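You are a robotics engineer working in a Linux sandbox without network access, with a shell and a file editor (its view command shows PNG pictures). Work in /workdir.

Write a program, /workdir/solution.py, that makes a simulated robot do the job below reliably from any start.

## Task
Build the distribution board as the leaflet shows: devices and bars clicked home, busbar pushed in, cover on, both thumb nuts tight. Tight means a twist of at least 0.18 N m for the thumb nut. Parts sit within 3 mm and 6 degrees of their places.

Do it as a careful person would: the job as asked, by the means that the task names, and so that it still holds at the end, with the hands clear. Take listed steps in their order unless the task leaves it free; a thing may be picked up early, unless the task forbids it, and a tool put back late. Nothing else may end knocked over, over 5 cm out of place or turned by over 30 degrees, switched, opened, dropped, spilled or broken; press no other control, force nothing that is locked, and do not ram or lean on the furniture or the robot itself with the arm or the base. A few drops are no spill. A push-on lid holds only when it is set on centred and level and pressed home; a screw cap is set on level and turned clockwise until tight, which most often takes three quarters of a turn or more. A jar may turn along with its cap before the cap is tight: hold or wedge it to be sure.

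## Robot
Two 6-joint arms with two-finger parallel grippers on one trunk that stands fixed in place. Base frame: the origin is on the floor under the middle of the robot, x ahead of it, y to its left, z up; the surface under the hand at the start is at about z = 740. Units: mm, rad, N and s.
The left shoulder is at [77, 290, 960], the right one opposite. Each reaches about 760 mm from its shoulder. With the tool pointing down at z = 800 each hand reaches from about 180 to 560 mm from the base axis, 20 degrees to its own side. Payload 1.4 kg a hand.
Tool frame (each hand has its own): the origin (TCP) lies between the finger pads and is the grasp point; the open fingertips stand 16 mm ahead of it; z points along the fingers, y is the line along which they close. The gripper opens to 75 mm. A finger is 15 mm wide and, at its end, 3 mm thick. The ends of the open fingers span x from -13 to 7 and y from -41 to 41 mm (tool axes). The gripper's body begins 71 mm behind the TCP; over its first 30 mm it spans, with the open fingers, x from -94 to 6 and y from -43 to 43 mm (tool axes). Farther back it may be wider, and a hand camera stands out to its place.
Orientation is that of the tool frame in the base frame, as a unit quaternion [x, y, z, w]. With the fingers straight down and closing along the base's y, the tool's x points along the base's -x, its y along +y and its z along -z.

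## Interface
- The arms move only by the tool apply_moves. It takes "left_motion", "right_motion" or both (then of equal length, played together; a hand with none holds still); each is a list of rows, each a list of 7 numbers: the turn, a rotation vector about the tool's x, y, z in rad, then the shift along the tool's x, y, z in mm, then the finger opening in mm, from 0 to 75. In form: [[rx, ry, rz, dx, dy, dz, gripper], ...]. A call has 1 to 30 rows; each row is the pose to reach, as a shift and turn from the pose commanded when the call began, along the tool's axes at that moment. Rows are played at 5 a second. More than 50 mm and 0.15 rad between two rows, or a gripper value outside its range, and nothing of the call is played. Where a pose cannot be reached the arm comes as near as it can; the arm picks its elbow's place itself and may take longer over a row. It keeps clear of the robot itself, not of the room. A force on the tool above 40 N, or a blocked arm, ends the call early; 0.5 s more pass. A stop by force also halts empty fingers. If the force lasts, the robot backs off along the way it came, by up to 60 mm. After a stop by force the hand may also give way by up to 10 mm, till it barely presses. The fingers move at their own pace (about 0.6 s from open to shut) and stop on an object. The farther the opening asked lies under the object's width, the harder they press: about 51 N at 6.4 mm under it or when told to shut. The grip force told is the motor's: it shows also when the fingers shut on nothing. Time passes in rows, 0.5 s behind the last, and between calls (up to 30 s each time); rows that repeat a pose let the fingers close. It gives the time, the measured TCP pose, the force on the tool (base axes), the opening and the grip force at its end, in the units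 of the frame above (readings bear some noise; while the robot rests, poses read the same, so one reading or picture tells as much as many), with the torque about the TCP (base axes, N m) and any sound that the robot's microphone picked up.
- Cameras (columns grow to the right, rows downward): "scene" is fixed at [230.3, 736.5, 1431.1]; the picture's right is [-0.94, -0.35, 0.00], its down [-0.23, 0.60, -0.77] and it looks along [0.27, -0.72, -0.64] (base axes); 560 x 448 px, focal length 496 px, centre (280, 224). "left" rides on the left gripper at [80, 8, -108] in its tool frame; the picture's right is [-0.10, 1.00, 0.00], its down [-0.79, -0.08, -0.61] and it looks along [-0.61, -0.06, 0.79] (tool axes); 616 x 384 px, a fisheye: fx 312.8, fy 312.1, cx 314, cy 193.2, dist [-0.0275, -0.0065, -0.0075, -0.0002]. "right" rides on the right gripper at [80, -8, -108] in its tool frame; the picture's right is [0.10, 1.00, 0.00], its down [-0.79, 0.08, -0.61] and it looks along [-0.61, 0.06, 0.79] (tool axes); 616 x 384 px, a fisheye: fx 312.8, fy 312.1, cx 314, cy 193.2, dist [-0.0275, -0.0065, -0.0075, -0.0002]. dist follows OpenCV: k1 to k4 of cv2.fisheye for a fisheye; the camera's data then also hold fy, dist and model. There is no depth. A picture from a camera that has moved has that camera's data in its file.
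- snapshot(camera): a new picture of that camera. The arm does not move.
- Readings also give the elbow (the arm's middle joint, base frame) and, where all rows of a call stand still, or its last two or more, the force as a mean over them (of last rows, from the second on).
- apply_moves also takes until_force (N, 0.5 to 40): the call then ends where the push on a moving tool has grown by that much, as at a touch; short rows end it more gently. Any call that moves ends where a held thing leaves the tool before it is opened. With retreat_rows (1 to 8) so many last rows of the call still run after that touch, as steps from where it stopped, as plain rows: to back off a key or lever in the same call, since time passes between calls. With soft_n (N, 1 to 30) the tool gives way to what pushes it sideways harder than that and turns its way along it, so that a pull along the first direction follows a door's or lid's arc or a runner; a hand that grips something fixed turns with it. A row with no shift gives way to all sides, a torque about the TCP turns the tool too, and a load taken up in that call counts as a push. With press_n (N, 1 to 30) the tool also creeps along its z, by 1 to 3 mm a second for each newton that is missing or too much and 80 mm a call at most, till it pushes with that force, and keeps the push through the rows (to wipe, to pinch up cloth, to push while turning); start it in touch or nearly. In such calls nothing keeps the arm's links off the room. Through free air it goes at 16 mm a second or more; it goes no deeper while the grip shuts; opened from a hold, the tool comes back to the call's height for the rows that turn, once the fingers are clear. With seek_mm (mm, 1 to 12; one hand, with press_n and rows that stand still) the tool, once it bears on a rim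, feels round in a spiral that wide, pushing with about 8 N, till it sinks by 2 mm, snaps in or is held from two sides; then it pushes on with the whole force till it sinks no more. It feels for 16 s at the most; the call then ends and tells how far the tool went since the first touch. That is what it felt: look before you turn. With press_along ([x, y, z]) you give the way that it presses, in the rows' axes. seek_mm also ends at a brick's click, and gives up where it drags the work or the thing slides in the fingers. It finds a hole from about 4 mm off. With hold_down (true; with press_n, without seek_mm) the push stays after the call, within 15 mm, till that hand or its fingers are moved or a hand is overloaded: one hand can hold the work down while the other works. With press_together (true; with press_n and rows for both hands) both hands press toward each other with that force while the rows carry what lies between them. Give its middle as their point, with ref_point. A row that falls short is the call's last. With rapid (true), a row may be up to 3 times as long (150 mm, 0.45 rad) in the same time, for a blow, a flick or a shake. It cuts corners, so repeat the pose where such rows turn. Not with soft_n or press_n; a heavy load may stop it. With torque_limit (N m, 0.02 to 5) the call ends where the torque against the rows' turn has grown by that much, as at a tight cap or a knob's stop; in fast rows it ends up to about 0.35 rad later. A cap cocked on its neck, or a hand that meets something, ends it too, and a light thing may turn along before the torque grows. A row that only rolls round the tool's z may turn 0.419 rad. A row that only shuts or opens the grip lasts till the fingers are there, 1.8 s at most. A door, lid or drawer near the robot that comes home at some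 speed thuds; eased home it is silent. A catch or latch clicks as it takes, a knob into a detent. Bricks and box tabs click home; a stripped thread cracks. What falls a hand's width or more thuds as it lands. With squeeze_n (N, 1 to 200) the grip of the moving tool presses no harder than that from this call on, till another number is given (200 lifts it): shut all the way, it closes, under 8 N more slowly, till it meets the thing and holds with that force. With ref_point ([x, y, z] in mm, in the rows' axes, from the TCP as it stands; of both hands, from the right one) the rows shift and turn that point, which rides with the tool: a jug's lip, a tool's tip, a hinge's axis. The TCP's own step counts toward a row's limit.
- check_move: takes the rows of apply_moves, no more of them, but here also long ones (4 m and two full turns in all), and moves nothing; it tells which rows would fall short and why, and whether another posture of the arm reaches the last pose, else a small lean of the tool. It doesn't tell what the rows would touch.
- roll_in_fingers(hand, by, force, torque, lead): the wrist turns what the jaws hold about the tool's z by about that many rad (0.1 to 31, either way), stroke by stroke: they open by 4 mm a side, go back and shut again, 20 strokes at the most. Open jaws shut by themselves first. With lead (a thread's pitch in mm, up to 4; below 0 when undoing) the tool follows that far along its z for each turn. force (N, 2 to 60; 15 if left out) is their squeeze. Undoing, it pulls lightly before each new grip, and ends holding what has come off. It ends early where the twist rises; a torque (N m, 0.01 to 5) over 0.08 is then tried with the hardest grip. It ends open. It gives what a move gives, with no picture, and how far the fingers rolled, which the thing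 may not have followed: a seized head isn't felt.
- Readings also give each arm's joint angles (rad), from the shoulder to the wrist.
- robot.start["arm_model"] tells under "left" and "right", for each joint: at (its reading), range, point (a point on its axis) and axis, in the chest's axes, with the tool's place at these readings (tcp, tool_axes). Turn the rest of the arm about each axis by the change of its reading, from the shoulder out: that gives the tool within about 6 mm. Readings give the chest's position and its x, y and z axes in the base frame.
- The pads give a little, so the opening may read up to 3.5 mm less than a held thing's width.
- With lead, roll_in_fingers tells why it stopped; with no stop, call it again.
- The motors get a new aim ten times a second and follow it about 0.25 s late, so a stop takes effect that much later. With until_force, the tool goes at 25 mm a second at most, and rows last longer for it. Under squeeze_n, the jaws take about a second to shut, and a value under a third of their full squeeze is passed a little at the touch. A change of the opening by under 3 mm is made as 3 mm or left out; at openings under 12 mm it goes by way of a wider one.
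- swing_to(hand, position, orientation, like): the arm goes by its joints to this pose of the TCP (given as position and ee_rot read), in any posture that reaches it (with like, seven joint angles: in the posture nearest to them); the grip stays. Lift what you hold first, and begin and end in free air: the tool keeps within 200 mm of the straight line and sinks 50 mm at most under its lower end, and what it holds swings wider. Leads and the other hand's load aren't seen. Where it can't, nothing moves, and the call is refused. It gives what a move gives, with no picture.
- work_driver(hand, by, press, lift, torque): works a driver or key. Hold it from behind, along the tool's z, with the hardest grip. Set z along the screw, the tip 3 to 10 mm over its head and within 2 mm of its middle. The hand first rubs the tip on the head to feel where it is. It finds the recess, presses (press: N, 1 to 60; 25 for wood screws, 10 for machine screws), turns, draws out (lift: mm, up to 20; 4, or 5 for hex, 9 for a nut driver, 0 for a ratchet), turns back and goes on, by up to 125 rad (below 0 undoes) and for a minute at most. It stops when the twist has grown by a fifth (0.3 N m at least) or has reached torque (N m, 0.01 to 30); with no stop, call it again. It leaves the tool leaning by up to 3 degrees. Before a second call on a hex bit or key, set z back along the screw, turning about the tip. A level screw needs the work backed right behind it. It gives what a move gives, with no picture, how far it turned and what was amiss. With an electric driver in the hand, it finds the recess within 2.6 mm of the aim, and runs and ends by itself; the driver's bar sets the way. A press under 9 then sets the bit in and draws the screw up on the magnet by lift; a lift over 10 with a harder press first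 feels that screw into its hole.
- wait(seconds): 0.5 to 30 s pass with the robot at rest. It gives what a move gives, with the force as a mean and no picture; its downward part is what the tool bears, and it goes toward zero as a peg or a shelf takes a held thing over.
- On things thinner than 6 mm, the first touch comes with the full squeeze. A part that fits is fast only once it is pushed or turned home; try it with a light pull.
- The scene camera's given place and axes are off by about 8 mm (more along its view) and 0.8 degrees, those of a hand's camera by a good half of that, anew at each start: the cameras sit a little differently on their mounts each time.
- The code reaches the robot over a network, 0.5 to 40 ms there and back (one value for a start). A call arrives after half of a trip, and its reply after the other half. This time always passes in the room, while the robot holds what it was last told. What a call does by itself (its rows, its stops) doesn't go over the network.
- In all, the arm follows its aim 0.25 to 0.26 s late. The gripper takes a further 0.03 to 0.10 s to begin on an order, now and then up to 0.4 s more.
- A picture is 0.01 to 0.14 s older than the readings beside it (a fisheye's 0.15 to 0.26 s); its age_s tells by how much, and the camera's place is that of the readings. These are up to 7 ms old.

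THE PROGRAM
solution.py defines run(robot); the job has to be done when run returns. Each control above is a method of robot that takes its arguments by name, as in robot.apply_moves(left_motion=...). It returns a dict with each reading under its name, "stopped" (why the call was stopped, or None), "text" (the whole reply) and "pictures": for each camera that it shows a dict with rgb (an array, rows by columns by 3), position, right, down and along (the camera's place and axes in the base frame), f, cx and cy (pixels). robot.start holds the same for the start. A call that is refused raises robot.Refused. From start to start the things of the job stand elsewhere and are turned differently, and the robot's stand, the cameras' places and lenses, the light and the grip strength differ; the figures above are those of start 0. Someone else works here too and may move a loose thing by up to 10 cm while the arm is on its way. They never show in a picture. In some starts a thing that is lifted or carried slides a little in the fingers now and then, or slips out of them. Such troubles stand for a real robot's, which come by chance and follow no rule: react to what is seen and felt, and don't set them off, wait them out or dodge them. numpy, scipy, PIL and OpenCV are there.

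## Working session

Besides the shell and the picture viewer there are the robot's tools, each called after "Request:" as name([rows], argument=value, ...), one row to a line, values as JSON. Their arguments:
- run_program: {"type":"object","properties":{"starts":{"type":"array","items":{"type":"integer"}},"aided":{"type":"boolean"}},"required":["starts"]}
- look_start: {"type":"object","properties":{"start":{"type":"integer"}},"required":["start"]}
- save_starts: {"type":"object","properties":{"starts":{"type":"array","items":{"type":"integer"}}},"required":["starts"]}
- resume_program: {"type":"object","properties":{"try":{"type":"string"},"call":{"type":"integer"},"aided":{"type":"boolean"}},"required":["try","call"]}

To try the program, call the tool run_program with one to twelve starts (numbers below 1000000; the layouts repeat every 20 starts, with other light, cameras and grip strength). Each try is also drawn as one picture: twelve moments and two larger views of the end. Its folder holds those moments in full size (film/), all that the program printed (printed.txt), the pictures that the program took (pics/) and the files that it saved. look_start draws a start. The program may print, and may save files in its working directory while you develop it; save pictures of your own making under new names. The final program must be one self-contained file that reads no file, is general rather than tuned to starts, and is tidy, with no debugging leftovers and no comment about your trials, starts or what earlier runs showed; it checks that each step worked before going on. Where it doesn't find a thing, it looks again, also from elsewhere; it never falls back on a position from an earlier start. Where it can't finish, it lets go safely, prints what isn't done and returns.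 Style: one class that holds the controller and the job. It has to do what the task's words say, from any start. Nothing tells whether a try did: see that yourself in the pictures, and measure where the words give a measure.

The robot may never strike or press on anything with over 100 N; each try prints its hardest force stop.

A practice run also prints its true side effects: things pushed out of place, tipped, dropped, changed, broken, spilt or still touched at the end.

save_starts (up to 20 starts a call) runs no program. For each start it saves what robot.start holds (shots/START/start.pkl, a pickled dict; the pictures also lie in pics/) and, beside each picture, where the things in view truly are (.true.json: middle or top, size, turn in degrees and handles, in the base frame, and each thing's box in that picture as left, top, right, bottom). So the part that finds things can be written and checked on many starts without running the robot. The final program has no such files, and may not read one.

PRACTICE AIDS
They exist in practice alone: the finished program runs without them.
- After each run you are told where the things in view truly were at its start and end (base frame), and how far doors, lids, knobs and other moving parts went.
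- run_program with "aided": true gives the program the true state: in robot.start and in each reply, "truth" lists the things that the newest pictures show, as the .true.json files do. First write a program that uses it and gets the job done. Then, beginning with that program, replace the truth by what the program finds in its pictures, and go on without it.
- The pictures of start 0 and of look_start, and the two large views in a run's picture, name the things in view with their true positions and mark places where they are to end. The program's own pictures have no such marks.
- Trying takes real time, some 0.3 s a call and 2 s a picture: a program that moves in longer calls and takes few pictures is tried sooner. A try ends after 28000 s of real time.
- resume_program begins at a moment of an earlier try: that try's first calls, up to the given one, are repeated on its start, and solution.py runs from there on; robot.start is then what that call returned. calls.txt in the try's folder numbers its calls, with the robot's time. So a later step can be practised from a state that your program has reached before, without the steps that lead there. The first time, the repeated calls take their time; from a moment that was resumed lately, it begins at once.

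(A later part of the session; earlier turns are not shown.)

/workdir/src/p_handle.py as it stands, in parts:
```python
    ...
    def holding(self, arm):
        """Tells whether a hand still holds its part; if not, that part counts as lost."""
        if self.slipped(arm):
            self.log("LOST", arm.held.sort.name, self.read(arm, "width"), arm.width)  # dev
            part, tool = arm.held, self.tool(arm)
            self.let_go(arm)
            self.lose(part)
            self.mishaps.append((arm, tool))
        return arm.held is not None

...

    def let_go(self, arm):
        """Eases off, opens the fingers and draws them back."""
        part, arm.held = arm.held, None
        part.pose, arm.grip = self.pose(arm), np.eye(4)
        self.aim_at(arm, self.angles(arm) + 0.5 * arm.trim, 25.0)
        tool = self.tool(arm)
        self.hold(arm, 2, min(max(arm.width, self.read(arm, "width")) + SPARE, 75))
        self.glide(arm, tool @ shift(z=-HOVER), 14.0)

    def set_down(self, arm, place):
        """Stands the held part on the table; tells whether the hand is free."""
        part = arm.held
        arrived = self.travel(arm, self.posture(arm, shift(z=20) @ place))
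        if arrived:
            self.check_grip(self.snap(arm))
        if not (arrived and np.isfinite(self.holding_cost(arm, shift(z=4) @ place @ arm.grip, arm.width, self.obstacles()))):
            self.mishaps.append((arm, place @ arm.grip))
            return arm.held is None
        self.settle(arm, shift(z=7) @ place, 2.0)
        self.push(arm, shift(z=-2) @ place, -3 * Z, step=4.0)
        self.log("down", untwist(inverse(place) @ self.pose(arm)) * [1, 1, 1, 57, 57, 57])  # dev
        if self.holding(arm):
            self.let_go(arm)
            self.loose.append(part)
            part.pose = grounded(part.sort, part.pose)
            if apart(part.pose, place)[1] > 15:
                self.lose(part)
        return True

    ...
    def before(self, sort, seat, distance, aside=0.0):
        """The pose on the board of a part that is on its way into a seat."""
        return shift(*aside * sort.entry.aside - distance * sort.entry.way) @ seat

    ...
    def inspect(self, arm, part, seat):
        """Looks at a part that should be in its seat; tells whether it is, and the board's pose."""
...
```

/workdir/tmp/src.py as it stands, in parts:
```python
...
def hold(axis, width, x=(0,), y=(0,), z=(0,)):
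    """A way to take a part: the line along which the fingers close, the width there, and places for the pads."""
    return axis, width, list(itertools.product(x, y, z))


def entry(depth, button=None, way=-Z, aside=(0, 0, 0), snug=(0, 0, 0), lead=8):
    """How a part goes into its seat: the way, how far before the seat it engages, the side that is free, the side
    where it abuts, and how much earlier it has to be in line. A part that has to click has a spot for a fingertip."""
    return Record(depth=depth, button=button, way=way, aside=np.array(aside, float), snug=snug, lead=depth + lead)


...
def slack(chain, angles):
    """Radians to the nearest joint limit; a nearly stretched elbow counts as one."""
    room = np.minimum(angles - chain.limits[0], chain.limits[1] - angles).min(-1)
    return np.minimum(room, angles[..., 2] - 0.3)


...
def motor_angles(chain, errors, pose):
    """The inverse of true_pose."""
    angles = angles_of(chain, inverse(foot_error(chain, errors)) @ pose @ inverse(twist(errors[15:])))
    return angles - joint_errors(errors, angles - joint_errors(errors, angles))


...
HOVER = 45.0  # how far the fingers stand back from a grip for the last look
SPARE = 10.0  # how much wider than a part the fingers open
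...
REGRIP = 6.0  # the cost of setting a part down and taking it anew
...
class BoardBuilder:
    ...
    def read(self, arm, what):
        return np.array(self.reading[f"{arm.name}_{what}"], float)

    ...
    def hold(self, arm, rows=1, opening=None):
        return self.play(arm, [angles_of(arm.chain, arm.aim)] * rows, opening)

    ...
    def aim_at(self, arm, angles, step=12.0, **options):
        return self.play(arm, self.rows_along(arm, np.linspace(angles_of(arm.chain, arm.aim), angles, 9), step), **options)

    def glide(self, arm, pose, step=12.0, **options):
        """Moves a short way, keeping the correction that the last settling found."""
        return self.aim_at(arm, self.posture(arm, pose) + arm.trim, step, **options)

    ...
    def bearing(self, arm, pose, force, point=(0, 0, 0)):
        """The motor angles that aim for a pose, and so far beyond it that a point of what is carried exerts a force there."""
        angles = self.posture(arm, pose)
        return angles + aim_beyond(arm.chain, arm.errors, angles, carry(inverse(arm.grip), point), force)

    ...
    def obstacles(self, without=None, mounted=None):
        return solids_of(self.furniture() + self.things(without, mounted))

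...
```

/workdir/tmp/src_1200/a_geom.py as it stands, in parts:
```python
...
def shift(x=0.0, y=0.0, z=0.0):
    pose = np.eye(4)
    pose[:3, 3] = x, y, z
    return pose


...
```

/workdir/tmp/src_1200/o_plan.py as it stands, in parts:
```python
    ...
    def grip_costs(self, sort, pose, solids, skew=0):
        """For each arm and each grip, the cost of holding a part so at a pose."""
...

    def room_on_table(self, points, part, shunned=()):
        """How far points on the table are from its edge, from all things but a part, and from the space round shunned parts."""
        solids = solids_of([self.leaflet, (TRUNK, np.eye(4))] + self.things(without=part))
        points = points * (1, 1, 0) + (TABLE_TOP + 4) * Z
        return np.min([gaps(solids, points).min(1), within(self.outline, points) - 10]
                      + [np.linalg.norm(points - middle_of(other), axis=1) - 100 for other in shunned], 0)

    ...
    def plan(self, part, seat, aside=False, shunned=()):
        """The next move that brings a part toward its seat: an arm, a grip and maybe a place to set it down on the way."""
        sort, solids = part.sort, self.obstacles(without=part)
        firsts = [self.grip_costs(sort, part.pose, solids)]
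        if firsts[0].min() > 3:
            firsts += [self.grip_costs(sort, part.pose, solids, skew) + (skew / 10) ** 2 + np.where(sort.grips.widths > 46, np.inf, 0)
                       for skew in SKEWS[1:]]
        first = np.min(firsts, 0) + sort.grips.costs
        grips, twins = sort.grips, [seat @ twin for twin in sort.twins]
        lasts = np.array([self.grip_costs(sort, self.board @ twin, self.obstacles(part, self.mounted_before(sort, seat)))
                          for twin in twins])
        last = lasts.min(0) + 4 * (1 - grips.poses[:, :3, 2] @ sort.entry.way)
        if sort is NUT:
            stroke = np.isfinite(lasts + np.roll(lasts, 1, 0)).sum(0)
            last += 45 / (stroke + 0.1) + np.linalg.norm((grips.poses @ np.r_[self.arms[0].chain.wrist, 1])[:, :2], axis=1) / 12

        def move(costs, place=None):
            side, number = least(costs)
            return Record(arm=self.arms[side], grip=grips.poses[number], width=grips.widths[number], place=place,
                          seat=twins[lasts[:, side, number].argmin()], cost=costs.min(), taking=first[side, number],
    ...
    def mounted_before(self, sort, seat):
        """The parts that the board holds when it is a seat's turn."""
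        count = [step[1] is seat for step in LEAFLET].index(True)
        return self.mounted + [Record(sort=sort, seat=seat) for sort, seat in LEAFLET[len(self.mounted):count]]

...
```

```bash
cd /workdir && cp -r src tmp/src_1340 && python - <<'E'
import re
p='src/p_handle.py'; s=open(p).read()
old=s[s.index('    def let_go(self, arm):'):s.index('    def set_down(')]
new='''    def let_go(self, arm, force=(0, 0, 0)):
        """Eases off, down to some force, opens the fingers and draws them back."""
        part, pose = arm.held, self.pose(arm)
        eased = self.bearing(arm, pose, np.array(force))
        part.pose, arm.held, arm.grip = pose, None, np.eye(4)
        self.aim_at(arm, eased + 0.5 * arm.trim, 25.0)
        tool = self.tool(arm)
        self.hold(arm, 2, min(max(arm.width, self.read(arm, "width")) + SPARE, 75))
        self.glide(arm, tool @ shift(z=-HOVER), 14.0)

'''
s=s.replace(old,new)
s=s.replace('''        self.let_go(arm)
        placed, board = self.inspect(arm, part, seat)''','''        self.let_go(arm, (entry.button is None) * 1.5 * board[:3, :3] @ entry.way)
        placed, board = self.inspect(arm, part, seat)''')
open(p,'w').write(s)
p='src/o_plan.py'; s=open(p).read()
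s=s.replace('''        lasts = np.array([self.grip_costs(sort, self.board @ twin, self.obstacles(part, self.mounted_before(sort, seat)))
                          for twin in twins])
''','''        lasts = np.array([self.seat_costs(sort, twin, self.obstacles(part, self.mounted_before(sort, seat))) for twin in twins])
''')
s=s.replace('''    def room_on_table(''','''    def seat_costs(self, sort, seat, solids):
        """Like grip_costs, for a part in a seat; the arm should also reach the place where the part waits before it."""
        costs = self.grip_costs(sort, self.board @ seat, solids)
        tools = self.board @ self.before(sort, seat, sort.entry.lead + 5, 9) @ sort.grips.poses
        return costs + [REGRIP * (slack(arm.chain, motor_angles(arm.chain, arm.errors, tools)) < 0.04) for arm in self.arms]

    def room_on_table(''')
open(p,'w').write(s)
E
cat src/a_geom.py src/c_vision.py
```

```text
import functools
import itertools
from types import SimpleNamespace as Record

import cv2
import numpy as np
from scipy import ndimage
from scipy.spatial.transform import Rotation

# ---------------------------------------------------------------- poses (4 x 4, mm)

X, Y, Z = np.eye(3)


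def turn(axis, degrees):
    """Pose that turns about an axis through the origin."""
    return twist(np.r_[0, 0, 0, np.radians(degrees) * np.asarray(axis, float)])


def shift(x=0.0, y=0.0, z=0.0):
    pose = np.eye(4)
    pose[:3, 3] = x, y, z
    return pose


def twist(step):
    """Pose from a shift followed by a rotation vector."""
    pose = shift(*step[:3])
    pose[:3, :3] = cv2.Rodrigues(np.array(step[3:], float))[0]
    return pose


def untwist(pose):
    return np.concatenate([pose[..., :3, 3], Rotation.from_matrix(pose[..., :3, :3]).as_rotvec()], -1)


def frame(axes, origin):
    pose = shift(*origin)
    pose[:3, :3] = Rotation.from_matrix(axes).as_matrix()
    return pose


def inverse(pose):
    return np.linalg.inv(pose)


def carry(pose, points):
    return np.asarray(points, float) @ pose[:3, :3].T + pose[:3, 3]


def apart(one, other):
    """Distance in mm and angle in degrees between two poses."""
    cosine = (np.trace(one[:3, :3].T @ other[:3, :3]) - 1) / 2
    return np.linalg.norm(one[:3, 3] - other[:3, 3]), np.degrees(np.arccos(np.clip(cosine, -1, 1)))


def dot(one, other):
    return (one * other).sum(-1)


def unit(vectors):
    return vectors / (np.linalg.norm(vectors, axis=-1, keepdims=True) + 1e-12)


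# ---------------------------------------------------------------- fisheye lens


def lens_of(picture):
    return Record(focal=np.array([picture["f"], picture["fy"]]), centre=np.array([picture["cx"], picture["cy"]]),
                  dist=np.array(picture["dist"]), size=picture["rgb"].shape[1::-1])


def bend(lens, angle):
    square = angle * angle
    k = lens.dist
    return 1 + square * (k[0] + square * (k[1] + square * (k[2] + square * k[3])))


def project(lens, points):
    """Pixels of points that are given in the camera's frame."""
    radius = np.hypot(points[..., 0], points[..., 1]) + 1e-9
    angle = np.minimum(np.arctan2(radius, points[..., 2]), 1.35)
    return points[..., :2] * (angle * bend(lens, angle) / radius)[..., None] * lens.focal + lens.centre - 0.5


def rays(lens, pixels):
    """Directions in the camera's frame of pixels."""
    flat = (np.asarray(pixels, float) + 0.5 - lens.centre) / lens.focal
    radius = np.linalg.norm(flat, axis=-1) + 1e-9
    angle = radius
    for _ in range(6):
        angle = np.minimum(radius / bend(lens, angle), 1.35)
    return np.concatenate([flat * (np.sin(angle) / radius)[..., None], np.cos(angle)[..., None]], -1)


# ---------------------------------------------------------------- shapes made of painted boxes


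def box(paint, x, y, z, pose=None):
    """A box from its ranges; a single number stands for a range around zero."""
    ranges = np.array([r if np.iterable(r) else (-r, r) for r in (x, y, z)], float)
    middle = (np.eye(4) if pose is None else pose) @ shift(*ranges.mean(1))
    return [(paint, middle, np.abs(ranges[:, 1] - ranges[:, 0]) / 2)]


def prism(paint, sides, radius, z, pose=None):
    """A regular prism along z with the given corner radius, as crossed boxes."""
    pose = np.eye(4) if pose is None else pose
    half = np.pi / sides
    return [piece for k in range(sides // 2) for piece in
            box(paint, radius * np.cos(half), radius * np.sin(half), z, pose @ turn(Z, 360 * k / sides))]


def shape(pieces, spacing=2.0):
    """Collects boxes and samples the creases and paint borders of their union."""
    form = Record(paint=np.array([PAINTS.index(p[0]) for p in pieces]), half=np.array([p[2] for p in pieces]),
                  centre=np.array([p[1][:3, 3] for p in pieces]), axes=np.array([p[1][:3, :3] for p in pieces]))
    samples = []
    for index, (_, pose, half) in enumerate(pieces):
        for along, one, other in itertools.product(range(3), (-1, 1), (-1, 1)):
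            if half[along] < 0.6:
                continue
            count = max(1, int(2 * half[along] / spacing))
            a, b = (along + 1) % 3, (along + 2) % 3
            corner = pose[:3, 3] + one * half[a] * pose[:3, a] + other * half[b] * pose[:3, b]
            for step in ((np.arange(count) + 0.5) / count * 2 - 1) * half[along]:
                samples.append([corner + step * pose[:3, along], pose[:3, along], one * pose[:3, a],
                                other * pose[:3, b], [index, a * 2 + (one > 0), b * 2 + (other > 0)]])
    samples = np.array(samples)
    point, _, a, b = samples[:, :4].transpose(1, 0, 2)
    inner, side_a, side_b, outer = (paint_at(form, point + 0.02 * (i * a + j * b))
                                    for i, j in ((-1, -1), (1, -0.2), (-0.2, 1), (1, 1)))
    flat = (outer < 0) & (((side_a == inner) & (side_b < 0)) | ((side_b == inner) & (side_a < 0)))
    buried = (side_a >= 0) & (side_b >= 0) & (outer >= 0)
    samples = samples[~flat & ~buried]
    _, first = np.unique(np.round(samples[:, 0] / 0.7), axis=0, return_index=True)
    form.points, form.tangents, form.source = samples[first, 0], samples[first, 1], samples[first, 4].astype(int)
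    corners = np.array(list(itertools.product((-1, 1), repeat=3)))
    form.corners = (np.einsum("bij,bkj->bki", form.axes, corners * form.half[:, None]) + form.centre[:, None])
    form.low, form.high = form.corners.min((0, 1)), form.corners.max((0, 1))
    form.solid = form.half.min(1) > 0.3
    return form


def joined(items):
    """One shape from several (shape, pose) pairs."""
    firsts = np.cumsum([0] + [len(form.half) for form, _ in items])
    parts = [dict(paint=form.paint, half=form.half, solid=form.solid, centre=carry(pose, form.centre),
                  axes=pose[:3, :3] @ form.axes, points=carry(pose, form.points), tangents=form.tangents @ pose[:3, :3].T,
                  source=form.source + (first, 0, 0)) for (form, pose), first in zip(items, firsts)]
    whole = Record(**{key: np.concatenate([part[key] for part in parts]) for key in parts[0]})
    whole.low, whole.high = whole.points.min(0), whole.points.max(0)
    return whole


def gaps(form, points):
    """Signed distances of points (rows) to each box (columns)."""
    local = np.abs(points @ form.axes.T - (form.centre[:, None] @ form.axes).T) - form.half.T[:, None]
    return np.sqrt((np.maximum(local, 0) ** 2).sum(0)) + np.minimum(local.max(0), 0)


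def paint_at(form, points):
    inside = gaps(form, points) < 0
    last = inside.shape[1] - 1 - inside[:, ::-1].argmax(1)
    return np.where(inside.any(1), form.paint[last], -1)


def cast(form, pose, directions):
    """Range, paint and normal where rays from the origin first meet a shape at a pose."""
    axes = (pose[:3, :3] @ form.axes).astype(np.float32)
    start = -np.einsum("bi,bij->jb", carry(pose, form.centre), axes).astype(np.float32)[:, None]
    slope = directions.astype(np.float32) @ axes.transpose(2, 1, 0)
    slope[np.abs(slope) < 1e-7] = 1e-7
    middle, reach = -start / slope, form.half.T.astype(np.float32)[:, None] / np.abs(slope)
    entry = middle - reach
    near = entry.max(0)
    near[(near > (middle + reach).min(0)) | (near < 0)] = np.inf
    rows, hit = np.arange(len(directions)), near.argmin(1)
    face = entry[:, rows, hit].argmax(0)
    normal = -np.sign(slope[face, rows, hit])[:, None] * axes[hit, :, face]
    return near[rows, hit], form.paint[hit], normal
# ---------------------------------------------------------------- the gripper, in the tool frame

FINGER_FRONT = 6.5
FINGER = np.array([[16, -4.5, 2.2], [14, -6.5, 3.0], [2, -17.3, 5.1], [-10, -25.2, 7.2], [-46, -50.5, 22.0],
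                   [-52, -58, 23.0], [-65, -92, 23.5]])  # sections: z, rear x, thickness
PAD_GIVE = 2.1  # how far shut fingers press into each other


def finger_sections(opening, side):
    return np.array([[(x, side * (opening / 2 + y), z) for x in (rear, FINGER_FRONT) for y in (0, thick)]
                     for z, rear, thick in FINGER])


def gripper_mask(lens, mount, opening):
    """Pixels that show neither the gripper nor the dark rim of the lens."""
    hidden = np.zeros(lens.size[::-1], np.uint8)
    lumps = [[(x, y + d, z) for x in (-90, -40, 0) for d in (0, 11) for z in (-62, -100)] for y in range(-44, 44, 11)]
    lumps.append([(x, y - opening / 2, z) for x in (-12, 7) for y in (-23, 0, 36) for z in (-58, -75)])
    for side in (-1, 1):
        sections = finger_sections(opening, side)
        lumps += [np.vstack(pair) for pair in zip(sections, sections[1:])]
    for lump in lumps:
        pixels = project(lens, carry(inverse(mount), lump))
        cv2.fillConvexPoly(hidden, cv2.convexHull(np.round(pixels).astype(np.int32)), 1)
    rim = np.ones_like(hidden)
    cv2.circle(rim, tuple(int(c) for c in lens.centre), int(lens.focal[0] * 0.985), 0, -1)
    return cv2.dilate(hidden | rim, np.ones((5, 5), np.uint8), borderValue=1) == 0


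def trunk_mask(lens, camera):
    """Pixels that do not show the top of the trunk."""
    coarse = 4 * np.indices(np.array(lens.size) // 4).T + 1.5
    reach = cast(SHELF, inverse(camera), rays(lens, coarse.reshape(-1, 2)))[0].reshape(coarse.shape[:2])
    return cv2.resize(np.uint8(np.isinf(reach)), lens.size, interpolation=cv2.INTER_NEAREST) > 0


# ---------------------------------------------------------------- colours and edges


def tones(rgb):
    """Log brightness and two log colour ratios."""
    red, green, blue = np.moveaxis(np.log(np.asarray(rgb, np.float32) + 14), -1, 0)
    return np.stack([(red + green + blue) / 3, 2 * (red - green), 1.2 * (red + green - 2 * blue) / 2], -1)


EDGE_WEIGHT = 0.3  # neighbouring samples of an edge err alike, so each counts little
PAINT_TONES = tones([COLOURS[name] for name in PAINTS])


def sample(image, pixels):
    pixels = np.asarray(pixels, np.float32)
    flat = pixels.reshape(-1, 2)
    padded = np.vstack([flat, np.zeros((-len(flat) % 1024, 2), np.float32)]).reshape(-1, 1024, 2)
    values = cv2.remap(image, padded, None, cv2.INTER_LINEAR, borderMode=cv2.BORDER_REPLICATE)
    return values.reshape(padded.size // 2, -1)[:len(flat)].reshape(pixels.shape[:-1] + image.shape[2:])


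def in_sight(view, pixels):
    column, row = np.round(np.moveaxis(pixels, -1, 0)).astype(int)
    return view.clear[np.clip(row, 0, view.clear.shape[0] - 1), np.clip(column, 0, view.clear.shape[1] - 1)]


def cast_scene(scene, directions):
    """Like cast, for a list of (shape, pose in the camera's frame); rays that miss get the table's paint."""
    count = len(directions)
    reach, paint, normal = np.full(count, np.inf), np.zeros(count, int), np.zeros((count, 3))
    owner = np.full(count, -1)
    for index, (form, pose) in enumerate(scene):
        middle = carry(pose, (form.low + form.high) / 2)
        aimed = np.flatnonzero(np.linalg.norm(np.cross(directions, middle), axis=1)
                               < np.linalg.norm(form.high - form.low) / 2)
        if len(aimed):
            near, colour, facing = cast(form, pose, directions[aimed])
            first = near < reach[aimed]
            rows = aimed[first]
            reach[rows], paint[rows], normal[rows], owner[rows] = near[first], colour[first], facing[first], index
    return reach, paint, normal, owner


def visible_edges(view, form, pose, others=(), spacing=3.0):
    """The edge samples of a shape that the view should show, with the contrast to expect across them."""
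    points = carry(pose, form.points)
    pixels = project(view.lens, points)
    ahead = project(view.lens, points + form.tangents @ pose[:3, :3].T) - pixels
    length = np.linalg.norm(ahead, axis=1)
    across = unit(ahead)[:, ::-1] * (1, -1)
    keep = np.flatnonzero(in_sight(view, pixels) & (length * np.linalg.norm(points, axis=1) > 90))
    offsets = np.array([-2.2, -0.3, 0.3, 2.2])
    cells = np.c_[np.round(pixels[keep] / spacing), form.source[keep]].astype(int)
    keep = keep[np.unique(cells @ np.array([1, 1 << 10, 1 << 20, 1 << 28, 1 << 31]), return_index=True)[1]]
    if not len(keep):
        return Record(index=keep, across=np.zeros((0, 2)), contrast=np.zeros((0, 3)), trust=np.zeros(0))
    probes = pixels[keep, None] + offsets[:, None] * across[keep, None]
    reach, paint, normal, owner = (v.reshape(len(keep), 4, *v.shape[1:]) for v in
                                   cast_scene([(form, pose), *others], rays(view.lens, probes).reshape(-1, 3)))
    distance = np.linalg.norm(points[keep], axis=1)

    def alike(i, j):
        return (paint[:, i] == paint[:, j]) & ((normal[:, i] * normal[:, j]).sum(1) > 0.7) & (owner[:, i] == owner[:, j])

    close = np.abs(reach[:, 1:3] - distance[:, None]) < 0.012 * distance[:, None] + 0.5
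    shown = close.any(1) & (reach[:, 1:3].min(1) > 0.975 * distance - 1) & ~alike(1, 2)
    painted = paint[:, 1] != paint[:, 2]
    wide = np.where(painted, (paint[:, 0] == paint[:, 1]) & (paint[:, 2] == paint[:, 3]), alike(0, 1) & alike(2, 3))
    shown &= wide & in_sight(view, probes).all(1)
    contrast = PAINT_TONES[paint[:, 2]] - PAINT_TONES[paint[:, 1]]
    trust = np.where(np.linalg.norm(contrast, axis=1) > 0.3, 1.0, 0.5)
    return Record(index=keep[shown], across=across[keep[shown]], contrast=contrast[shown], trust=trust[shown])


def edge_strength(step, contrast):
    """How well changes of tone fit the expected contrasts."""
    light, hue = contrast[..., 0], np.linalg.norm(contrast[..., 1:], axis=-1)
    along = (step[..., 1:] * unit(contrast[..., 1:])).sum(-1)
    bright = np.where(np.abs(light) > 0.6, np.maximum(step[..., 0] * np.sign(light), 0),
                      np.abs(step[..., 0]) * np.where(hue > 0.45, 0.5, 0.8))
    return np.where(hue > 0.45, np.maximum(along + np.minimum(bright, np.maximum(3 * along + 0.1, 0)), 0),
                    bright * np.exp(-np.linalg.norm(step[..., 1:], axis=-1) ** 2 / (0.1 + 2 * hue + bright) ** 2))


def find_edges(view, pixels, across, contrast, reach):
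    """Offsets along the normals to the best fitting edges of the picture, and their strengths from 0 to 1."""
    steps = np.arange(-reach - 1.5, reach + 1.6, 0.5)
    line = pixels[:, None] + steps[:, None] * across[:, None]
    along = across[:, None, ::-1] * (1.2, -1.2)
    profile = (sample(view.smooth, line) + sample(view.smooth, line + along) + sample(view.smooth, line - along)) / 3
    tone = tones(profile)
    strength = edge_strength(tone[:, 4:] - tone[:, :-4], contrast[:, None]) * in_sight(view, line[:, 2:-2])
    steps = steps[3:-3]
    peak = (strength[:, 1:-1] >= strength[:, :-2]) & (strength[:, 1:-1] > strength[:, 2:])
    merit = peak * strength[:, 1:-1] / (strength[:, 1:-1] + 0.25) * np.exp(-0.5 * (steps / reach) ** 2)
    best, rows = merit.argmax(1), np.arange(len(pixels))
    found = strength[rows, best + 1] * (merit[rows, best] > 0)
    # The place of the edge is taken from the plain colours, where blur is symmetric.
    change = profile[:, 4:] - profile[:, :-4]
    slope = np.maximum((change * unit(change[rows, best + 1])[:, None]).sum(-1), 0)
    window = np.clip(best[:, None] + 1 + np.arange(-3, 4), 0, slope.shape[1] - 1)
    weight = slope[rows[:, None], window]
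    weight = np.maximum(weight - 0.5 * weight.max(1, keepdims=True), 0) + 1e-6
    offset = (weight * (window - 1)).sum(1) / weight.sum(1) * 0.5 + steps[0]
    return offset, found ** 2 / (found ** 2 + 0.08 ** 2)


def pixel_slopes(lens, points, across):
    """Change of the pixels along their normals per shift (mm) and turn (rad) of points in the camera's frame."""
    here = project(lens, points)
    slide = np.stack([((project(lens, points + 0.05 * axis) - here) * across).sum(1) / 0.05 for axis in (X, Y, Z)], 1)
    return np.c_[slide, np.cross(points, slide)]


def adjoint(pose):
    """Turns a small shift and turn in a pose's own frame into one in the outer frame."""
    matrix = np.kron(np.eye(2), pose[:3, :3])
    matrix[:3, 3:] = np.cross(pose[:3, 3], pose[:3, :3].T).T
    return matrix


def edge_terms(view, form, pose, edges, reach):
    """Slopes (per step in the shape's own frame), offsets and weights that pull a shape onto the picture's edges."""
    if len(edges.index) < 3:
        return np.zeros((0, 6)), np.zeros(0), np.zeros(0)
    points = carry(pose, form.points[edges.index])
    offset, strength = find_edges(view, project(view.lens, points), edges.across, edges.contrast, reach)
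    return pixel_slopes(view.lens, points, edges.across) @ adjoint(pose), offset, strength * edges.trust


def robust(miss, scale):
    return 1 / (1 + (miss / scale) ** 2) ** 2


def firmness(frame_in_shape, millimetres, degrees):
    """How firmly a shape's pose is known, from its spreads along and about the axes of some frame."""
    weights = np.r_[np.broadcast_to(millimetres, 3), np.radians(np.broadcast_to(degrees, 3))] ** -2.0
    change = adjoint(inverse(frame_in_shape))
    return (change.T * weights) @ change


def fit_pose(views, form, pose, reaches, others=(), firm=None, expected=None):
    """Pulls a shape onto the edges of some pictures, against a firmness that holds it to an expected pose.
    Also tells how many of its edges were found, and how firmly they fix it."""
    firm = firmness(np.eye(4), 30, 10) if firm is None else firm
    for reach in reaches:
        terms, wanted = [], 10
        for view in views:
            into = inverse(view.camera)
            edges = visible_edges(view, form, into @ pose, [(other, into @ place) for other, place in others])
            terms.append(edge_terms(view, form, into @ pose, edges, reach))
            wanted += edges.trust.sum()
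        slopes, offsets, weights = (np.concatenate(column) for column in zip(*terms))
        back = np.zeros(6) if expected is None else untwist(inverse(pose) @ expected)
        step = np.zeros(6)
        for widen in (1.5, 1.5, 1, 1, 1):
            pull = weights * robust(slopes @ step - offsets, widen * max(reach / 2, 0.8))
            sharpness = EDGE_WEIGHT * (slopes.T * pull) @ slopes + firm
            step = np.linalg.solve(sharpness, EDGE_WEIGHT * (slopes.T * pull) @ offsets + firm @ back)
        pose = pose @ twist(step)
    return Record(pose=pose, score=pull.sum() / wanted, count=wanted, firm=sharpness)


def finger_outline(opening):
    """Points on the outline of the fingers as their camera sees it, with its direction and outward side."""
    opening = opening if opening > 1 else -PAD_GIVE
    depths = np.arange(15.0, -44, -2)
    rear, thick = (np.interp(-depths, -FINGER[:, 0], FINGER[:, column]) for column in (1, 2))
    samples = []
    for side in (-1, 1):
        lines = [(np.c_[0 * depths + FINGER_FRONT, side * (opening / 2 + thick), depths], side * Y)]
        if opening > 40:
            lines.append((np.c_[rear, 0 * depths + side * opening / 2, depths][1:], -X))
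        for line, outward in lines:
            samples += [(p, t, outward) for p, t in zip(line, unit(np.gradient(line, axis=0)))]
        samples += [((FINGER_FRONT, side * (opening / 2 + 1.1), FINGER[0, 0]), Y, Z)] * 4
    return np.array(samples).transpose(1, 0, 2)


def fit_mount(views, nominal):
    """The camera's true place on the tool, from the outline of the fingers in its pictures."""
    prior = np.diag(np.array([5, 5, 8, 0.008, 0.008, 0.008]) ** -2.0)
    tool = inverse(nominal)
    for reach in (24, 20, 14, 10, 6, 4, 3, 2, 2):
        terms = []
        for view in views:
            points, tangents, outward = finger_outline(view.opening)
            pixels, ahead, beyond = (project(view.lens, carry(tool, points + 0.1 * d)) for d in (0, tangents, outward))
            across = unit(ahead - pixels)[:, ::-1] * (1, -1)
            across *= np.sign(dot(beyond - pixels, across))[:, None]
            terms.append((pixel_slopes(view.lens, carry(tool, points), across),
                          *find_edges(view, pixels, across, np.tile(X, (len(points), 1)), reach)))
        slopes, offsets, weights = (np.concatenate(column) for column in zip(*terms))
        step = np.zeros(6)
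        for _ in range(5):
            pull = weights * robust(slopes @ step - offsets, max(reach / 2, 0.8))
            step = np.linalg.solve((slopes.T * pull) @ slopes + prior,
                                   (slopes.T * pull) @ offsets - prior @ untwist(tool @ nominal))
        tool = twist(step) @ tool
    return inverse(tool), pull.mean()


def rough_board_poses(view):
    """Likely poses of the board, from where the picture shows grey amid the table's colour."""
    tone = tones(view.smooth)
    warmth = np.clip((tone[..., 1] + tone[..., 2] - 0.45) / 0.25, -1, 1).astype(np.float32)
    ring = np.array([(x, y) for x in np.linspace(-1, 1, 13) for y in (-1, 1)]
                    + [(x, y) for x in (-1, 1) for y in np.linspace(-0.75, 0.75, 6)])
    points = np.vstack([np.c_[ring * (142, 77), 0 * ring[:, 0]], np.c_[ring * (160, 95), 0 * ring[:, 0] - PLATE]])
    places = np.array([(x, y, TABLE_TOP + PLATE) for x in range(380, 620, 6) for y in range(-220, 140, 6)])
    found = []
    for yaw in range(-114, -64, 3):
        pixels = project(view.lens, carry(inverse(view.camera), carry(turn(Z, yaw), points) + places[:, None]))
        score = (sample(warmth, pixels) * in_sight(view, pixels)) @ np.repeat((-1, 1), len(ring))
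        found.append((score.max(), shift(*places[score.argmax()]) @ turn(Z, yaw)))
    return [pose for _, pose in sorted(found, key=lambda entry: -entry[0])[:3]]
```

```bash
cd /workdir && cat src/e_detect.py src/f_hunt.py; cat dev/build.py
```

```text
# ---------------------------------------------------------------- telling paints apart


def balanced(rgb, clear):
    """A smoothed picture whose exposure and colour cast give the table its usual colour."""
    smooth = cv2.GaussianBlur(rgb.astype(np.float32), (0, 0), 0.6)
    warmth = tones(smooth[clear])[:, 1:].sum(1)
    table = np.median(smooth[clear][warmth >= min(0.45, np.percentile(warmth, 98))], 0)
    return smooth * np.float32(COLOURS["table"] / (table + 1))


def paint_looks():
    """The tones of each paint in a dim corner, where only the table lights it, in mixed light and in full light,
    and matrices that scale a miss by their spread."""
    colours = np.array(list(COLOURS.values()))
    expected = tones([colours * (0.41, 0.39, 0.37), colours * (0.57, 0.44, 0.34) + 2, colours * (0.71, 0.63, 0.55) + 4,
                      colours * (1.04, 0.98, 0.93) + 28])
    expected[:, 0] = PAINT_TONES[0]
    along = unit(expected * (0, 1, 1))
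    spreads = (0.28, 0.08, 0.04) + np.linalg.norm(PAINT_TONES[:, 1:], axis=1)[:, None] * (0, 0.2, 0.05)
    spreads[0] = 0.3, 0.06, 0.025
    return expected, np.float32(np.stack([X + 0 * along, along, np.cross(X, along)], -2) / spreads[..., None])


LIT_TONES, TONE_SCALES = paint_looks()
TONE_PEAKS = np.abs(np.linalg.det(TONE_SCALES))
DIM, SHADE, MIXED, FULL = range(4)


def likelihood(tone, paint, *lights):
    """How likely tones are for paints, in the best of some lights."""
    misses = (np.einsum("...ij,...j->...i", TONE_SCALES[light, paint], tone - LIT_TONES[light, paint]) for light in lights)
    return TONE_PEAKS[FULL, paint] / (1 + np.min([dot(miss, miss) for miss in misses], 0) / 6) ** 4.5


# ---------------------------------------------------------------- searching the table
# All views are laid over each other on a grid; a top face shows in the same place only on the layer at its height.

CELL, LAYER, FAR = 4.0, 7, 500.0
GRID = np.stack(np.meshgrid(np.arange(100, 900, CELL), np.arange(-760, 760, CELL), [TABLE_TOP], indexing="ij"), -1)[:, :, 0]


def covers(view, points):
    """Pixels of points in the base frame, and which of them the view shows near enough."""
    points = carry(inverse(view.camera), points)
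    pixels = project(view.lens, points)
    return pixels, in_sight(view, pixels) & (np.linalg.norm(points, axis=-1) < FAR)


def paint_maps(views, layer):
    """For each paint, how clearly it shows at one height above each cell of the grid."""
    maps, count = np.zeros((len(PAINTS), *GRID.shape[:2]), np.float32), np.full(GRID.shape[:2], 0.5)
    for view in views:
        pixels, shown = covers(view, GRID + layer * LAYER * Z)
        if shown.any():
            tone = tones(sample(view.smooth, pixels[shown]))
            chances = np.array([likelihood(tone, paint, FULL) for paint in range(len(PAINTS))])
            maps[:, shown] += chances / (np.maximum(chances.max(0), likelihood(tone, PAINTS.index("white"), SHADE, MIXED)) + 2)
            count += shown
    maps /= count
    maps[1:] = np.sqrt(maps[1:]) - maps[0]
    maps[0] = np.minimum(2 * maps[0], 1)
    return maps


def pattern(form, stance):
    """A shape from above: places, layers, paints and weights of spots on it and on the table around it.
    The first spot lies deepest inside its outline."""
    corners = carry(stance, form.corners)[..., :2].reshape(-1, 2)
    xs, ys = np.meshgrid(*(np.arange(low - 10, high + 10, 2.0) for low, high in zip(corners.min(0), corners.max(0))))
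    spots = np.c_[xs.ravel(), ys.ravel(), np.zeros(xs.size)]
    directions = unit(spots - 9000 * Z)
    reach, paint, _ = cast(form, shift(z=-9000) @ stance, directions)
    inside, outside = (ndimage.distance_transform_edt(mask.reshape(xs.shape)).ravel() for mask in (reach < np.inf, reach == np.inf))
    on, around = (rows[(np.arange(count) * 0.618 % 1 * len(rows)).astype(int)]
                  for rows, count in ((np.flatnonzero(inside), 60), (np.flatnonzero((outside > 2) & (outside < 4.5)), 30)))
    on[0] = inside.argmax()
    layers = np.round((9000 + reach[on] * directions[on, 2]) / LAYER).astype(int)
    weights = np.bincount(paint[on])[paint[on]] ** -0.5
    return Record(spots=spots[np.r_[on, around]], layers=np.r_[layers, [0] * 30], paints=np.r_[paint[on], [0] * 30],
                  weights=np.r_[weights / weights.sum(), [1 / 60] * 30])


def scan(maps, wanted, cells, yaws):
    """How well a pattern fits with its first spot on each of some cells, and the pose that fits best there."""
    turns = np.array([turn(Z, yaw) @ shift(*-wanted.spots[0]) for yaw in yaws])
    scores = []
    for pose in turns:
        steps = np.round(carry(pose, wanted.spots) / CELL).astype(int)
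        offsets = np.c_[wanted.layers, wanted.paints, steps[:, :2]] @ maps.strides // maps.itemsize
        scores.append(maps.take(cells[:, None] + offsets, mode="wrap") @ wanted.weights)
    poses = turns[np.argmax(scores, 0)]
    poses[:, :3, 3] += GRID.reshape(-1, 3)[cells]
    return np.max(scores, 0), poses


def likely_parts(maps, sort, cells, count):
    """For each stance and each quarter of the turns, some separate places where a sort of part fits best."""
    for stance in sort.stances:
        wanted = pattern(sort.form, stance)
        covered = cells[maps[wanted.layers[0], 0].take(cells) < 0.8]
        for first in range(0, 360 // min(len(sort.twins), 4) if stance[2, 2] > 0.9 else 360, 90) if len(covered) else ():
            scores, poses = scan(maps, wanted, covered, range(first, first + 90, 10))
            middles = poses @ stance @ np.r_[sort.middle, 1]
            for _ in range(count):
                best = scores.argmax()
                if scores[best] > 0.5:
                    yield Record(sort=sort, pose=poses[best] @ stance)
                scores[np.linalg.norm(middles - middles[best], axis=1) < 22] = 0


def table_outline(maps):
    """The corners of the smallest rectangle round the table top, as far as it was seen."""
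    patches = ndimage.label(maps[0, 0] > 0.9)[0]
    points = GRID[patches == np.bincount(patches[patches > 0]).argmax()]
    yaw = min(np.arange(-8, 8, 0.5), key=lambda degrees: np.ptp(carry(turn(Z, -degrees), points), axis=0)[:2].prod())
    (near, right, _), (far, left, _) = np.percentile(carry(turn(Z, -yaw), points), (0, 100), 0)
    return carry(turn(Z, yaw), [(near, right, 0), (far, right, 0), (far, left, 0), (near, left, 0)])[:, :2]


def within(outline, points):
    """How far inside an outline some points lie."""
    inward = unit(np.roll(outline, -1, 0) - outline)[:, ::-1] * (-1, 1)
    return (np.asarray(points)[..., :2] @ inward.T - dot(outline, inward)).min(-1)


def find_leaflet(maps):
    """The pose of the leaflet, from the straight edge along which it stands on the table."""
    spots = np.array([(x, y, 0) for x in (0, -8) for y in np.arange(-200, 201, 10)]
                     + [(x, y * side, 0) for y in (202, 220) for x in range(4, 44, 4) for side in (-1, 1)])
    inside = (spots[:, 0] >= 0) & (np.abs(spots[:, 1]) < 210)
    wanted = Record(spots=np.vstack([(-4, 0, 0), spots]), layers=[0] * (len(spots) + 1), paints=[0] * (len(spots) + 1),
                    weights=np.r_[0, np.where(inside, -1, 1)] / inside.sum())
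    scores, poses = scan(maps, wanted, np.flatnonzero((GRID[..., 0] > 620) & (np.abs(GRID[..., 1]) < 350)), range(-25, 26))
    return poses[scores.argmax()]


# ---------------------------------------------------------------- weighing a guess

CREDIBLE = 0.45


def views_of(views, point, count):
    """The nearest views that show a point; if none does, the nearest of all."""
    views = sorted(views, key=lambda view: np.linalg.norm(view.camera[:3, 3] - point))
    return [view for view in views if covers(view, point)[1]][:count] or views[:1]


def colour_gain(view, form, pose, others, stride=1):
    """How much better a shape explains a view's colours than what lies behind it, and the area in which it shows.
    Each square millimetre adds about 1 to the gain where the paint is right, and -1 where the table shows."""
    into = inverse(view.camera)
    corners = project(view.lens, carry(into @ pose, form.corners.reshape(-1, 3)))
    ranges = (np.arange(max(low, 0), min(high + 1, size), stride)
              for low, high, size in zip(corners.min(0).astype(int), corners.max(0), view.lens.size))
    pixels = np.stack(np.meshgrid(*ranges), -1).reshape(-1, 2).astype(int)
    pixels = pixels[in_sight(view, pixels)]
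    directions = rays(view.lens, pixels)
    reach, paint, normal = cast(form, into @ pose, directions)
    hit = np.isfinite(reach)
    behind, backdrop, facing, _ = cast_scene([(other, into @ place) for other, place in others], directions[hit])
    tone, up = tones(view.smooth[pixels[hit, 1], pixels[hit, 0]]), view.camera[2, :3]
    area = (reach[hit] < behind + 2) * (stride * reach[hit] / view.lens.focal[0]) ** 2
    own, rival = (likelihood(tone, paints, MIXED, np.where(normals @ up > 0.7, FULL, SHADE))
                  for paints, normals in ((paint[hit], normal[hit]), (backdrop, facing)))
    return np.array([area @ np.log((own + 2) / (rival + 2)) / 4.5, area.sum()])


def grounded(sort, pose):
    """The nearest pose in which a part rests on the table."""
    stance = max(sort.stances, key=lambda candidate: candidate[2, :3] @ pose[2, :3])
    spin = pose[:3, :3] @ stance[:3, :3].T
    rested = turn(Z, np.degrees(np.arctan2(spin[1, 0] - spin[0, 1], spin[0, 0] + spin[1, 1]))) @ stance
    return shift(*(carry(pose, sort.middle) - carry(rested, sort.middle))[:2], TABLE_TOP) @ rested


def resting(sort, pose):
    return np.less(apart(grounded(sort, pose), pose), (5, 8)).all()


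def settled(sort, pose):
    return grounded(sort, pose) if resting(sort, pose) else pose


def middle_of(part):
    return carry(part.pose, part.sort.middle)


def righted(guess):
    """The guess that a part is not upside down after all."""
    middle = shift(*guess.sort.middle)
    return Record(sort=guess.sort, pose=grounded(guess.sort, guess.pose @ middle @ UPSIDE_DOWN @ inverse(middle)))


def leeway(sort, pose, millimetres, degrees):
    """The firmness of a loose part. One that rests on the table may be elsewhere on it, but stays level with it."""
    level = (millimetres, millimetres, max(1.5, 5 - millimetres)), (0.3, 0.3, degrees)
    spreads = level if resting(sort, pose) else (min(millimetres, 3), 3)
    return firmness(inverse(pose) @ shift(*carry(pose, sort.middle)), *spreads)


def glance(guess, views, others):
    """A quick measure of how well a guess explains the colours in some views."""
    gains = [colour_gain(view, guess.sort.form, guess.pose, others, 3) for view in views_of(views, middle_of(guess), 4)]
    guess.gain, area = np.mean(gains, 0)
    return guess.gain / (area + 1)


def examine(guess, views, others):
    """Fits a guess to each view that shows it. Gives a part with the shares of its colours and edges that were found."""
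    sort, views = guess.sort, views_of(views, middle_of(guess), 8)
    pose = settled(sort, guess.pose)
    fits = [fit_pose([view], sort.form, pose, (8, 5, 3, 2), others, leeway(sort, pose, 6, 6), pose) for view in views]
    gain, area = np.mean([colour_gain(view, sort.form, fit.pose, others) for view, fit in zip(views, fits)], 0)
    step = np.median([untwist(inverse(pose) @ fit.pose) for fit in fits], 0)
    pose = grounded(sort, pose @ twist(step)) if resting(sort, pose) else pose @ twist(step)
    return Record(sort=sort, pose=pose, gain=gain, colours=gain / (area + 1),
                  edges=np.average([fit.score for fit in fits], weights=[fit.count for fit in fits]),
                  sights=[(view, fit.pose) for view, fit in zip(views, fits)])


def credit(part):
    """About a half or more for a part that is there, and less than a third for one that is not."""
    return part.edges + 0.25 * min(part.colours, 0.4)


def mark_evidence(view, pose):
    """Above zero where a view shows yellow or green on a mark at a pose, and below where it should but does not."""
    pixels, shown = covers(view, carry(pose, list(itertools.product(range(-4, 5, 2), (-1.5, 0, 1.5), (-1, 0, 1)))))
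    tone = tones(sample(view.smooth, pixels))
    tint = np.sort(np.clip(np.minimum(tone[:, 2], 1) - tone[:, 1], 0, 0.6))[-10:].mean()
    return shown.all() * max(unit(view.camera[:3, 3] - pose[:3, 3]) @ pose[:3, 2], 0) * (tint - 0.15)


def identify(part, sorts, others):
    """Gives a part the sort and the way round, among those with its outline, that its views show best.
    Tells by how much that way round leads."""
    mark, options = part.sort.mark, []
    for sort in (sort for sort in sorts if np.allclose(sort.form.high, part.sort.form.high)):
        for flip in mark.flips if mark else [UPRIGHT]:
            evidence = sum(colour_gain(view, sort.form, pose @ flip, others)[0] / 400
                           + (mark_evidence(view, pose @ flip @ mark.pose) if mark else 0) for view, pose in part.sights)
            options.append((evidence, sort, flip))
    options.sort(key=lambda option: -option[0])
    evidence, part.sort, flip = options[0]
    part.pose, part.sights = settled(part.sort, part.pose @ flip), [(view, pose @ flip) for view, pose in part.sights]
    return evidence - options[1][0] if mark else np.inf


def clash(form, pose, other, place):
    """Whether two shapes take up the same room."""
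    if apart(pose, place)[0] > 500:
        return False
    return any(gaps(outer, carry(step, (inner.corners + inner.centre[:, None]).reshape(-1, 3) / 2)).min() < -1
               for inner, outer, step in ((form, other, inverse(place) @ pose), (other, form, inverse(pose) @ place)))


def detect(views, maps, outline, wanted, known):
    """Finds parts of the wanted sorts among known things: the largest first, each against the rivals for its place."""
    found, wanted = [], list(wanted)
    cells = np.flatnonzero((ndimage.minimum_filter(maps[0, 0], 3) < 0.8) & (within(outline, GRID) > 14))
    for count in (3, 6, 12):
        others = known + [(part.sort.form, part.pose) for part in found]
        free = cells[gaps(solids_of(others), GRID.reshape(-1, 3)[cells] + 6 * Z).min(1) > 5]
        guesses = [guess for sort in distinct(wanted) for guess in likely_parts(maps, sort, free, count)
                   if not any(clash(sort.form, guess.pose, *other) for other in others) and glance(guess, views, others) > 0.15]
        guesses.sort(key=lambda guess: -guess.gain)
        while guesses:
            first = guesses[0]
            rivals = [guess for guess in guesses if guess is first or guess.gain > 0.5 * first.gain
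                      and clash(guess.sort.form, guess.pose, first.sort.form, first.pose)][:8]
            rivals += [righted(guess) for guess in rivals if guess.pose[2, 2] < -0.9]
            best = max((examine(guess, views, others) for guess in rivals), key=lambda part: part.gain * part.edges)
            if best.edges > 0.2:
                identify(best, SORTS, others)
                best = examine(best, views, others)
            guesses = [guess for guess in guesses if not any(guess is rival for rival in rivals)]
            SEEN.append(Record(**{**vars(best), "sights": [0] * len(best.sights)}))  # dev
            if credit(best) > CREDIBLE and best.sort in wanted:
                found.append(best)
                others.append((best.sort.form, best.pose))
                wanted.remove(best.sort)
                guesses = [guess for guess in guesses if guess.sort in wanted
                           and not clash(guess.sort.form, guess.pose, *others[-1])]
    return found
SEEN = []  # dev


def heights(items, spots):
    """How high some shapes rise above spots on the table."""
    eye = spots.mean(0) + 3e4 * Z
    reach = cast_scene([(form, shift(*-eye) @ pose) for form, pose in items], unit(spots - eye))[0]
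    return np.maximum(np.linalg.norm(spots - eye, axis=1) - reach, 0)


def top_spot(form, pose):
    """A flat place on top of a shape, near its middle."""
    steps = np.array(list(itertools.product(range(-40, 41, 2), range(-40, 41, 2), [0])))
    spots = steps + (*carry(pose, (form.low + form.high) / 2)[:2], TABLE_TOP)
    rise = heights([(form, pose)], spots)
    rough = ndimage.morphological_gradient(rise.reshape(41, 41), 6).ravel()
    best = np.where(rise > 0, rough + np.linalg.norm(steps, axis=1) / 20, np.inf).argmin()
    return spots[best] + rise[best] * Z
# ---------------------------------------------------------------- finding a part that fell and may lie any way

DICE = np.random.default_rng(0)


def skin(form, count=120):
    """Spots spread evenly over the outside of a shape, about its middle, with their normals and paints."""
    areas = (form.half.prod(1)[:, None] / form.half).ravel()
    index, axis = np.divmod(DICE.choice(len(areas), 6 * count, p=areas / areas.sum()), 3)
    local = DICE.uniform(-1, 1, (len(index), 3))
    outward = np.sign(local) * np.eye(3)[axis]
    local = np.where(outward, outward, local) * form.half[index]
    points, normals = (np.einsum("nij,nj->ni", form.axes[index], vectors) for vectors in (local, outward))
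    points += form.centre[index]
    outside = np.flatnonzero(gaps(form, points + 0.05 * normals).min(1) > 0)[:count]
    return Record(points=np.float32(points[outside] - (form.low + form.high) / 2), normals=np.float32(normals[outside]),
                  paints=form.paint[index[outside]])


def surprises(view, known, outline):
    """At every other pixel: the range of the known things, how much better than they each paint explains the colour,
    and where the table should be bare. The leaflet and what lies beyond the table may look any way."""
    tone = tones(view.smooth[::2, ::2])
    directions = rays(view.lens, np.stack(np.indices(tone.shape[:2])[::-1], -1).reshape(-1, 2) * 2)
    scene = known + [(TABLE, np.eye(4))]
    reach, paint, _, owner = cast_scene([(form, inverse(view.camera) @ pose) for form, pose in scene], directions)
    modelled = (np.array([form is not LEAFLET_STAND for form, _ in scene] + [False])[owner] & view.clear[::2, ::2].ravel()
                & (within(outline, carry(view.camera, directions * np.minimum(reach, 2 * FAR)[:, None])) > 5))
    reach, paint, modelled = (values.reshape(tone.shape[:2]) for values in (reach, paint, modelled))
    chances = np.array([likelihood(tone, k, SHADE, MIXED, FULL) for k in range(len(PAINTS))])
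    expected = np.max([np.maximum(chance, likelihood(tone, k, DIM)) * ndimage.maximum_filter(paint == k, 3)
                       for k, chance in enumerate(chances)], 0)
    return Record(view=view, tone=tone, reach=reach, gains=np.float32(np.log((chances + 2) / (expected + 2)) * modelled),
                  bare=ndimage.minimum_filter(modelled & (paint == 0), 9))


def odd_spots(views, known, outline):
    """Places where the table should be bare, but where the views agree on sharp edges; the clearest first."""
    votes, count = np.zeros(GRID.shape[:2]), np.ones(GRID.shape[:2])
    for picture in (surprises(view, known, outline) for view in views):
        change = np.linalg.norm(ndimage.morphological_gradient(picture.tone, (3, 3, 1)), axis=-1)
        sharp = picture.bare & (change > 0.35 + np.median(change))
        pixels, shown = covers(picture.view, GRID + LAYER * Z)
        votes += shown * sample(np.float32(ndimage.maximum_filter(sharp, 5)), pixels / 2)
        count += shown * sample(np.float32(picture.bare), pixels / 2)
    oddness = ndimage.gaussian_filter(np.minimum(votes / count, 1), 2)
    while oddness.max() > 0.45:
        spot = GRID[least(-oddness)]
        yield spot
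        oddness[np.linalg.norm(GRID - spot, axis=-1) < 70] = 0


def hunt(pictures, sort, last, known):
    """Likely poses of a part that lies on or among known things, from a pose near which its middle may be."""
    spots, corner = skin(sort.form), np.array([*last[:2, 3] - 300, TABLE_TOP])
    floor = heights(known, corner + 2 * np.indices((300, 300, 1)).reshape(3, -1).T).reshape(300, 300)
    floor = TABLE_TOP + ndimage.minimum_filter(floor, 3)

    def merits(poses):
        """Lets poses of the part's middle down till they touch, and tells how well they explain the views.
        Flat poses are likelier, and so are near ones."""
        turns = np.float32(poses[:, :3, :3].transpose(0, 2, 1))
        points, normals = spots.points @ turns + np.float32(poses[:, None, :3, 3]), spots.normals @ turns
        cells = np.clip((points - corner) // 2, 0, 299).astype(int)
        rise = (floor[cells[..., 0], cells[..., 1]] - points[..., 2]).max(1)
        poses[:, 2, 3] += rise
        points[..., 2] += rise[:, None]
        total = 0
        for picture in pictures:
            sight = points - np.float32(picture.view.camera[:3, 3])
            reach = np.linalg.norm(sight, axis=-1)
            pixels = np.round(project(picture.view.lens, sight @ np.float32(picture.view.camera[:3, :3])) / 2).astype(int)
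            row, column = (np.clip(pixels[..., 1 - k], 0, picture.reach.shape[k] - 1) for k in (0, 1))
            facing = np.maximum(-dot(normals, sight), 0) / reach * (reach < picture.reach[row, column] + 8)
            total += (facing * picture.gains[spots.paints, row, column]).mean(1)
        distances = np.linalg.norm(poses[:, :2, 3] - last[:2, 3], axis=1)
        return total / len(pictures) + 0.2 * (poses[:, 2, :3] ** 6).max(1) - distances / 1000

    def scattered(poses, count, millimetres, radians):
        poses = np.repeat(poses, count, 0)
        steps = DICE.normal(size=(len(poses), 5)) * (np.arange(len(poses)) % count > 0)[:, None]
        poses[:, :2, 3] += millimetres * steps[:, :2]
        poses[:, :3, :3] = Rotation.from_rotvec(radians * steps[:, 2:]).as_matrix() @ poses[:, :3, :3]
        return poses

    def best(poses, count):
        return poses[merits(poses).argsort()[::-1][:count]]

    poses = best(np.vstack([scattered(last[None], 4000, millimetres, 3) for millimetres in (30, 90)]), 100)
    for millimetres in (15, 8):
        poses = best(scattered(poses, 40, millimetres, 3), 100)
    flat = np.array([frame((turn(Z, yaw) @ side)[:3, :3], last[:3, 3])
                     for yaw in range(0, 360, 6) for side in (UPRIGHT, UPSIDE_DOWN, *ON_SIDE, *ON_END)])
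    poses = np.vstack([poses[:30], best(scattered(last[None], 2000, 20, 0.25), 6), best(scattered(flat, 30, 25, 0.03), 10)])
    for scale in 0.78 ** np.arange(12):
        families = scattered(poses, 60, 7 * scale, 0.45 * scale)
        poses = families[merits(families).reshape(-1, 60).argmax(1) + 60 * np.arange(len(poses))]
    poses, chosen = best(poses, len(poses)), []
    level = np.array([frame(stance[:3, :3], poses[0, :3, 3]) for stance in sort.stances])
    for pose in np.vstack([best(level, 3), poses]) @ shift(*-sort.middle):
        if not any(np.less(apart(pose @ twin, other), (8, 20)).all() for other in chosen for twin in sort.twins):
            chosen.append(pose)
    return chosen[:10]


def detect_fallen(views, sorts, last, known, outline):
    """A part of one of some sorts that lies, in any pose, near a pose where its middle may be, or None."""
    pictures = [surprises(view, known, outline) for view in views_of(views, last[:3, 3] * (1, 1, 0) + TABLE_TOP * Z, 6)]
    guesses = []
    for sort in distinct(sorts):
        for pose in hunt(pictures, sort, last, known):
            fit = fit_pose(views_of(views, carry(pose, sort.middle), 6), sort.form, pose, (8, 6, 4, 3, 3), known,
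                           firmness(shift(*sort.middle), 5, 10))
            guesses.append(examine(Record(sort=sort, pose=fit.pose), views, known))
    SEEN.extend(guesses)  # dev
    solids = solids_of(known + [(TABLE, np.eye(4))])
    found = max(guesses, key=lambda guess: guess.gain * guess.edges
                * (gaps(solids, carry(guess.pose, guess.sort.form.points[::3])).min() > -4))
    identify(found, SORTS, known)
    if found.sort is BUSBAR and found.pose[2, 2] < 0:  # it looks the same from above and below
        found.pose = found.pose @ shift(z=BUSBAR.form.high[2]) @ turn(Y, 180)
    found = examine(found, views, known)
    return found if credit(found) > CREDIBLE and found.sort in sorts else None
import sys,glob,re
def source():
    src=''
    for f in sorted(glob.glob('/workdir/src/[a-z]_*.py')):
        t=open(f).read().strip('\n')
        src+=('' if not src else '\n\n' if t.startswith('    ') else '\n\n\n')+t
    return src+'\n'
if __name__=='__main__':
    # build.py final | build.py dev [experiment.py ...] [NAME=value ...]
    src=source()
    if sys.argv[1]=='final':
        src=''.join(l for l in src.splitlines(True) if not l.rstrip().endswith('# dev'))
    else:
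        src+='\n\n'+open('/workdir/dev/hooks.py').read()+''.join('\n'+(f+'\n' if '=' in f else open('/workdir/dev/'+f).read()) for f in sys.argv[2:])
    compile(src,'solution.py','exec'); open('/workdir/solution.py','w').write(src); print(len(src.splitlines()),'lines')
```

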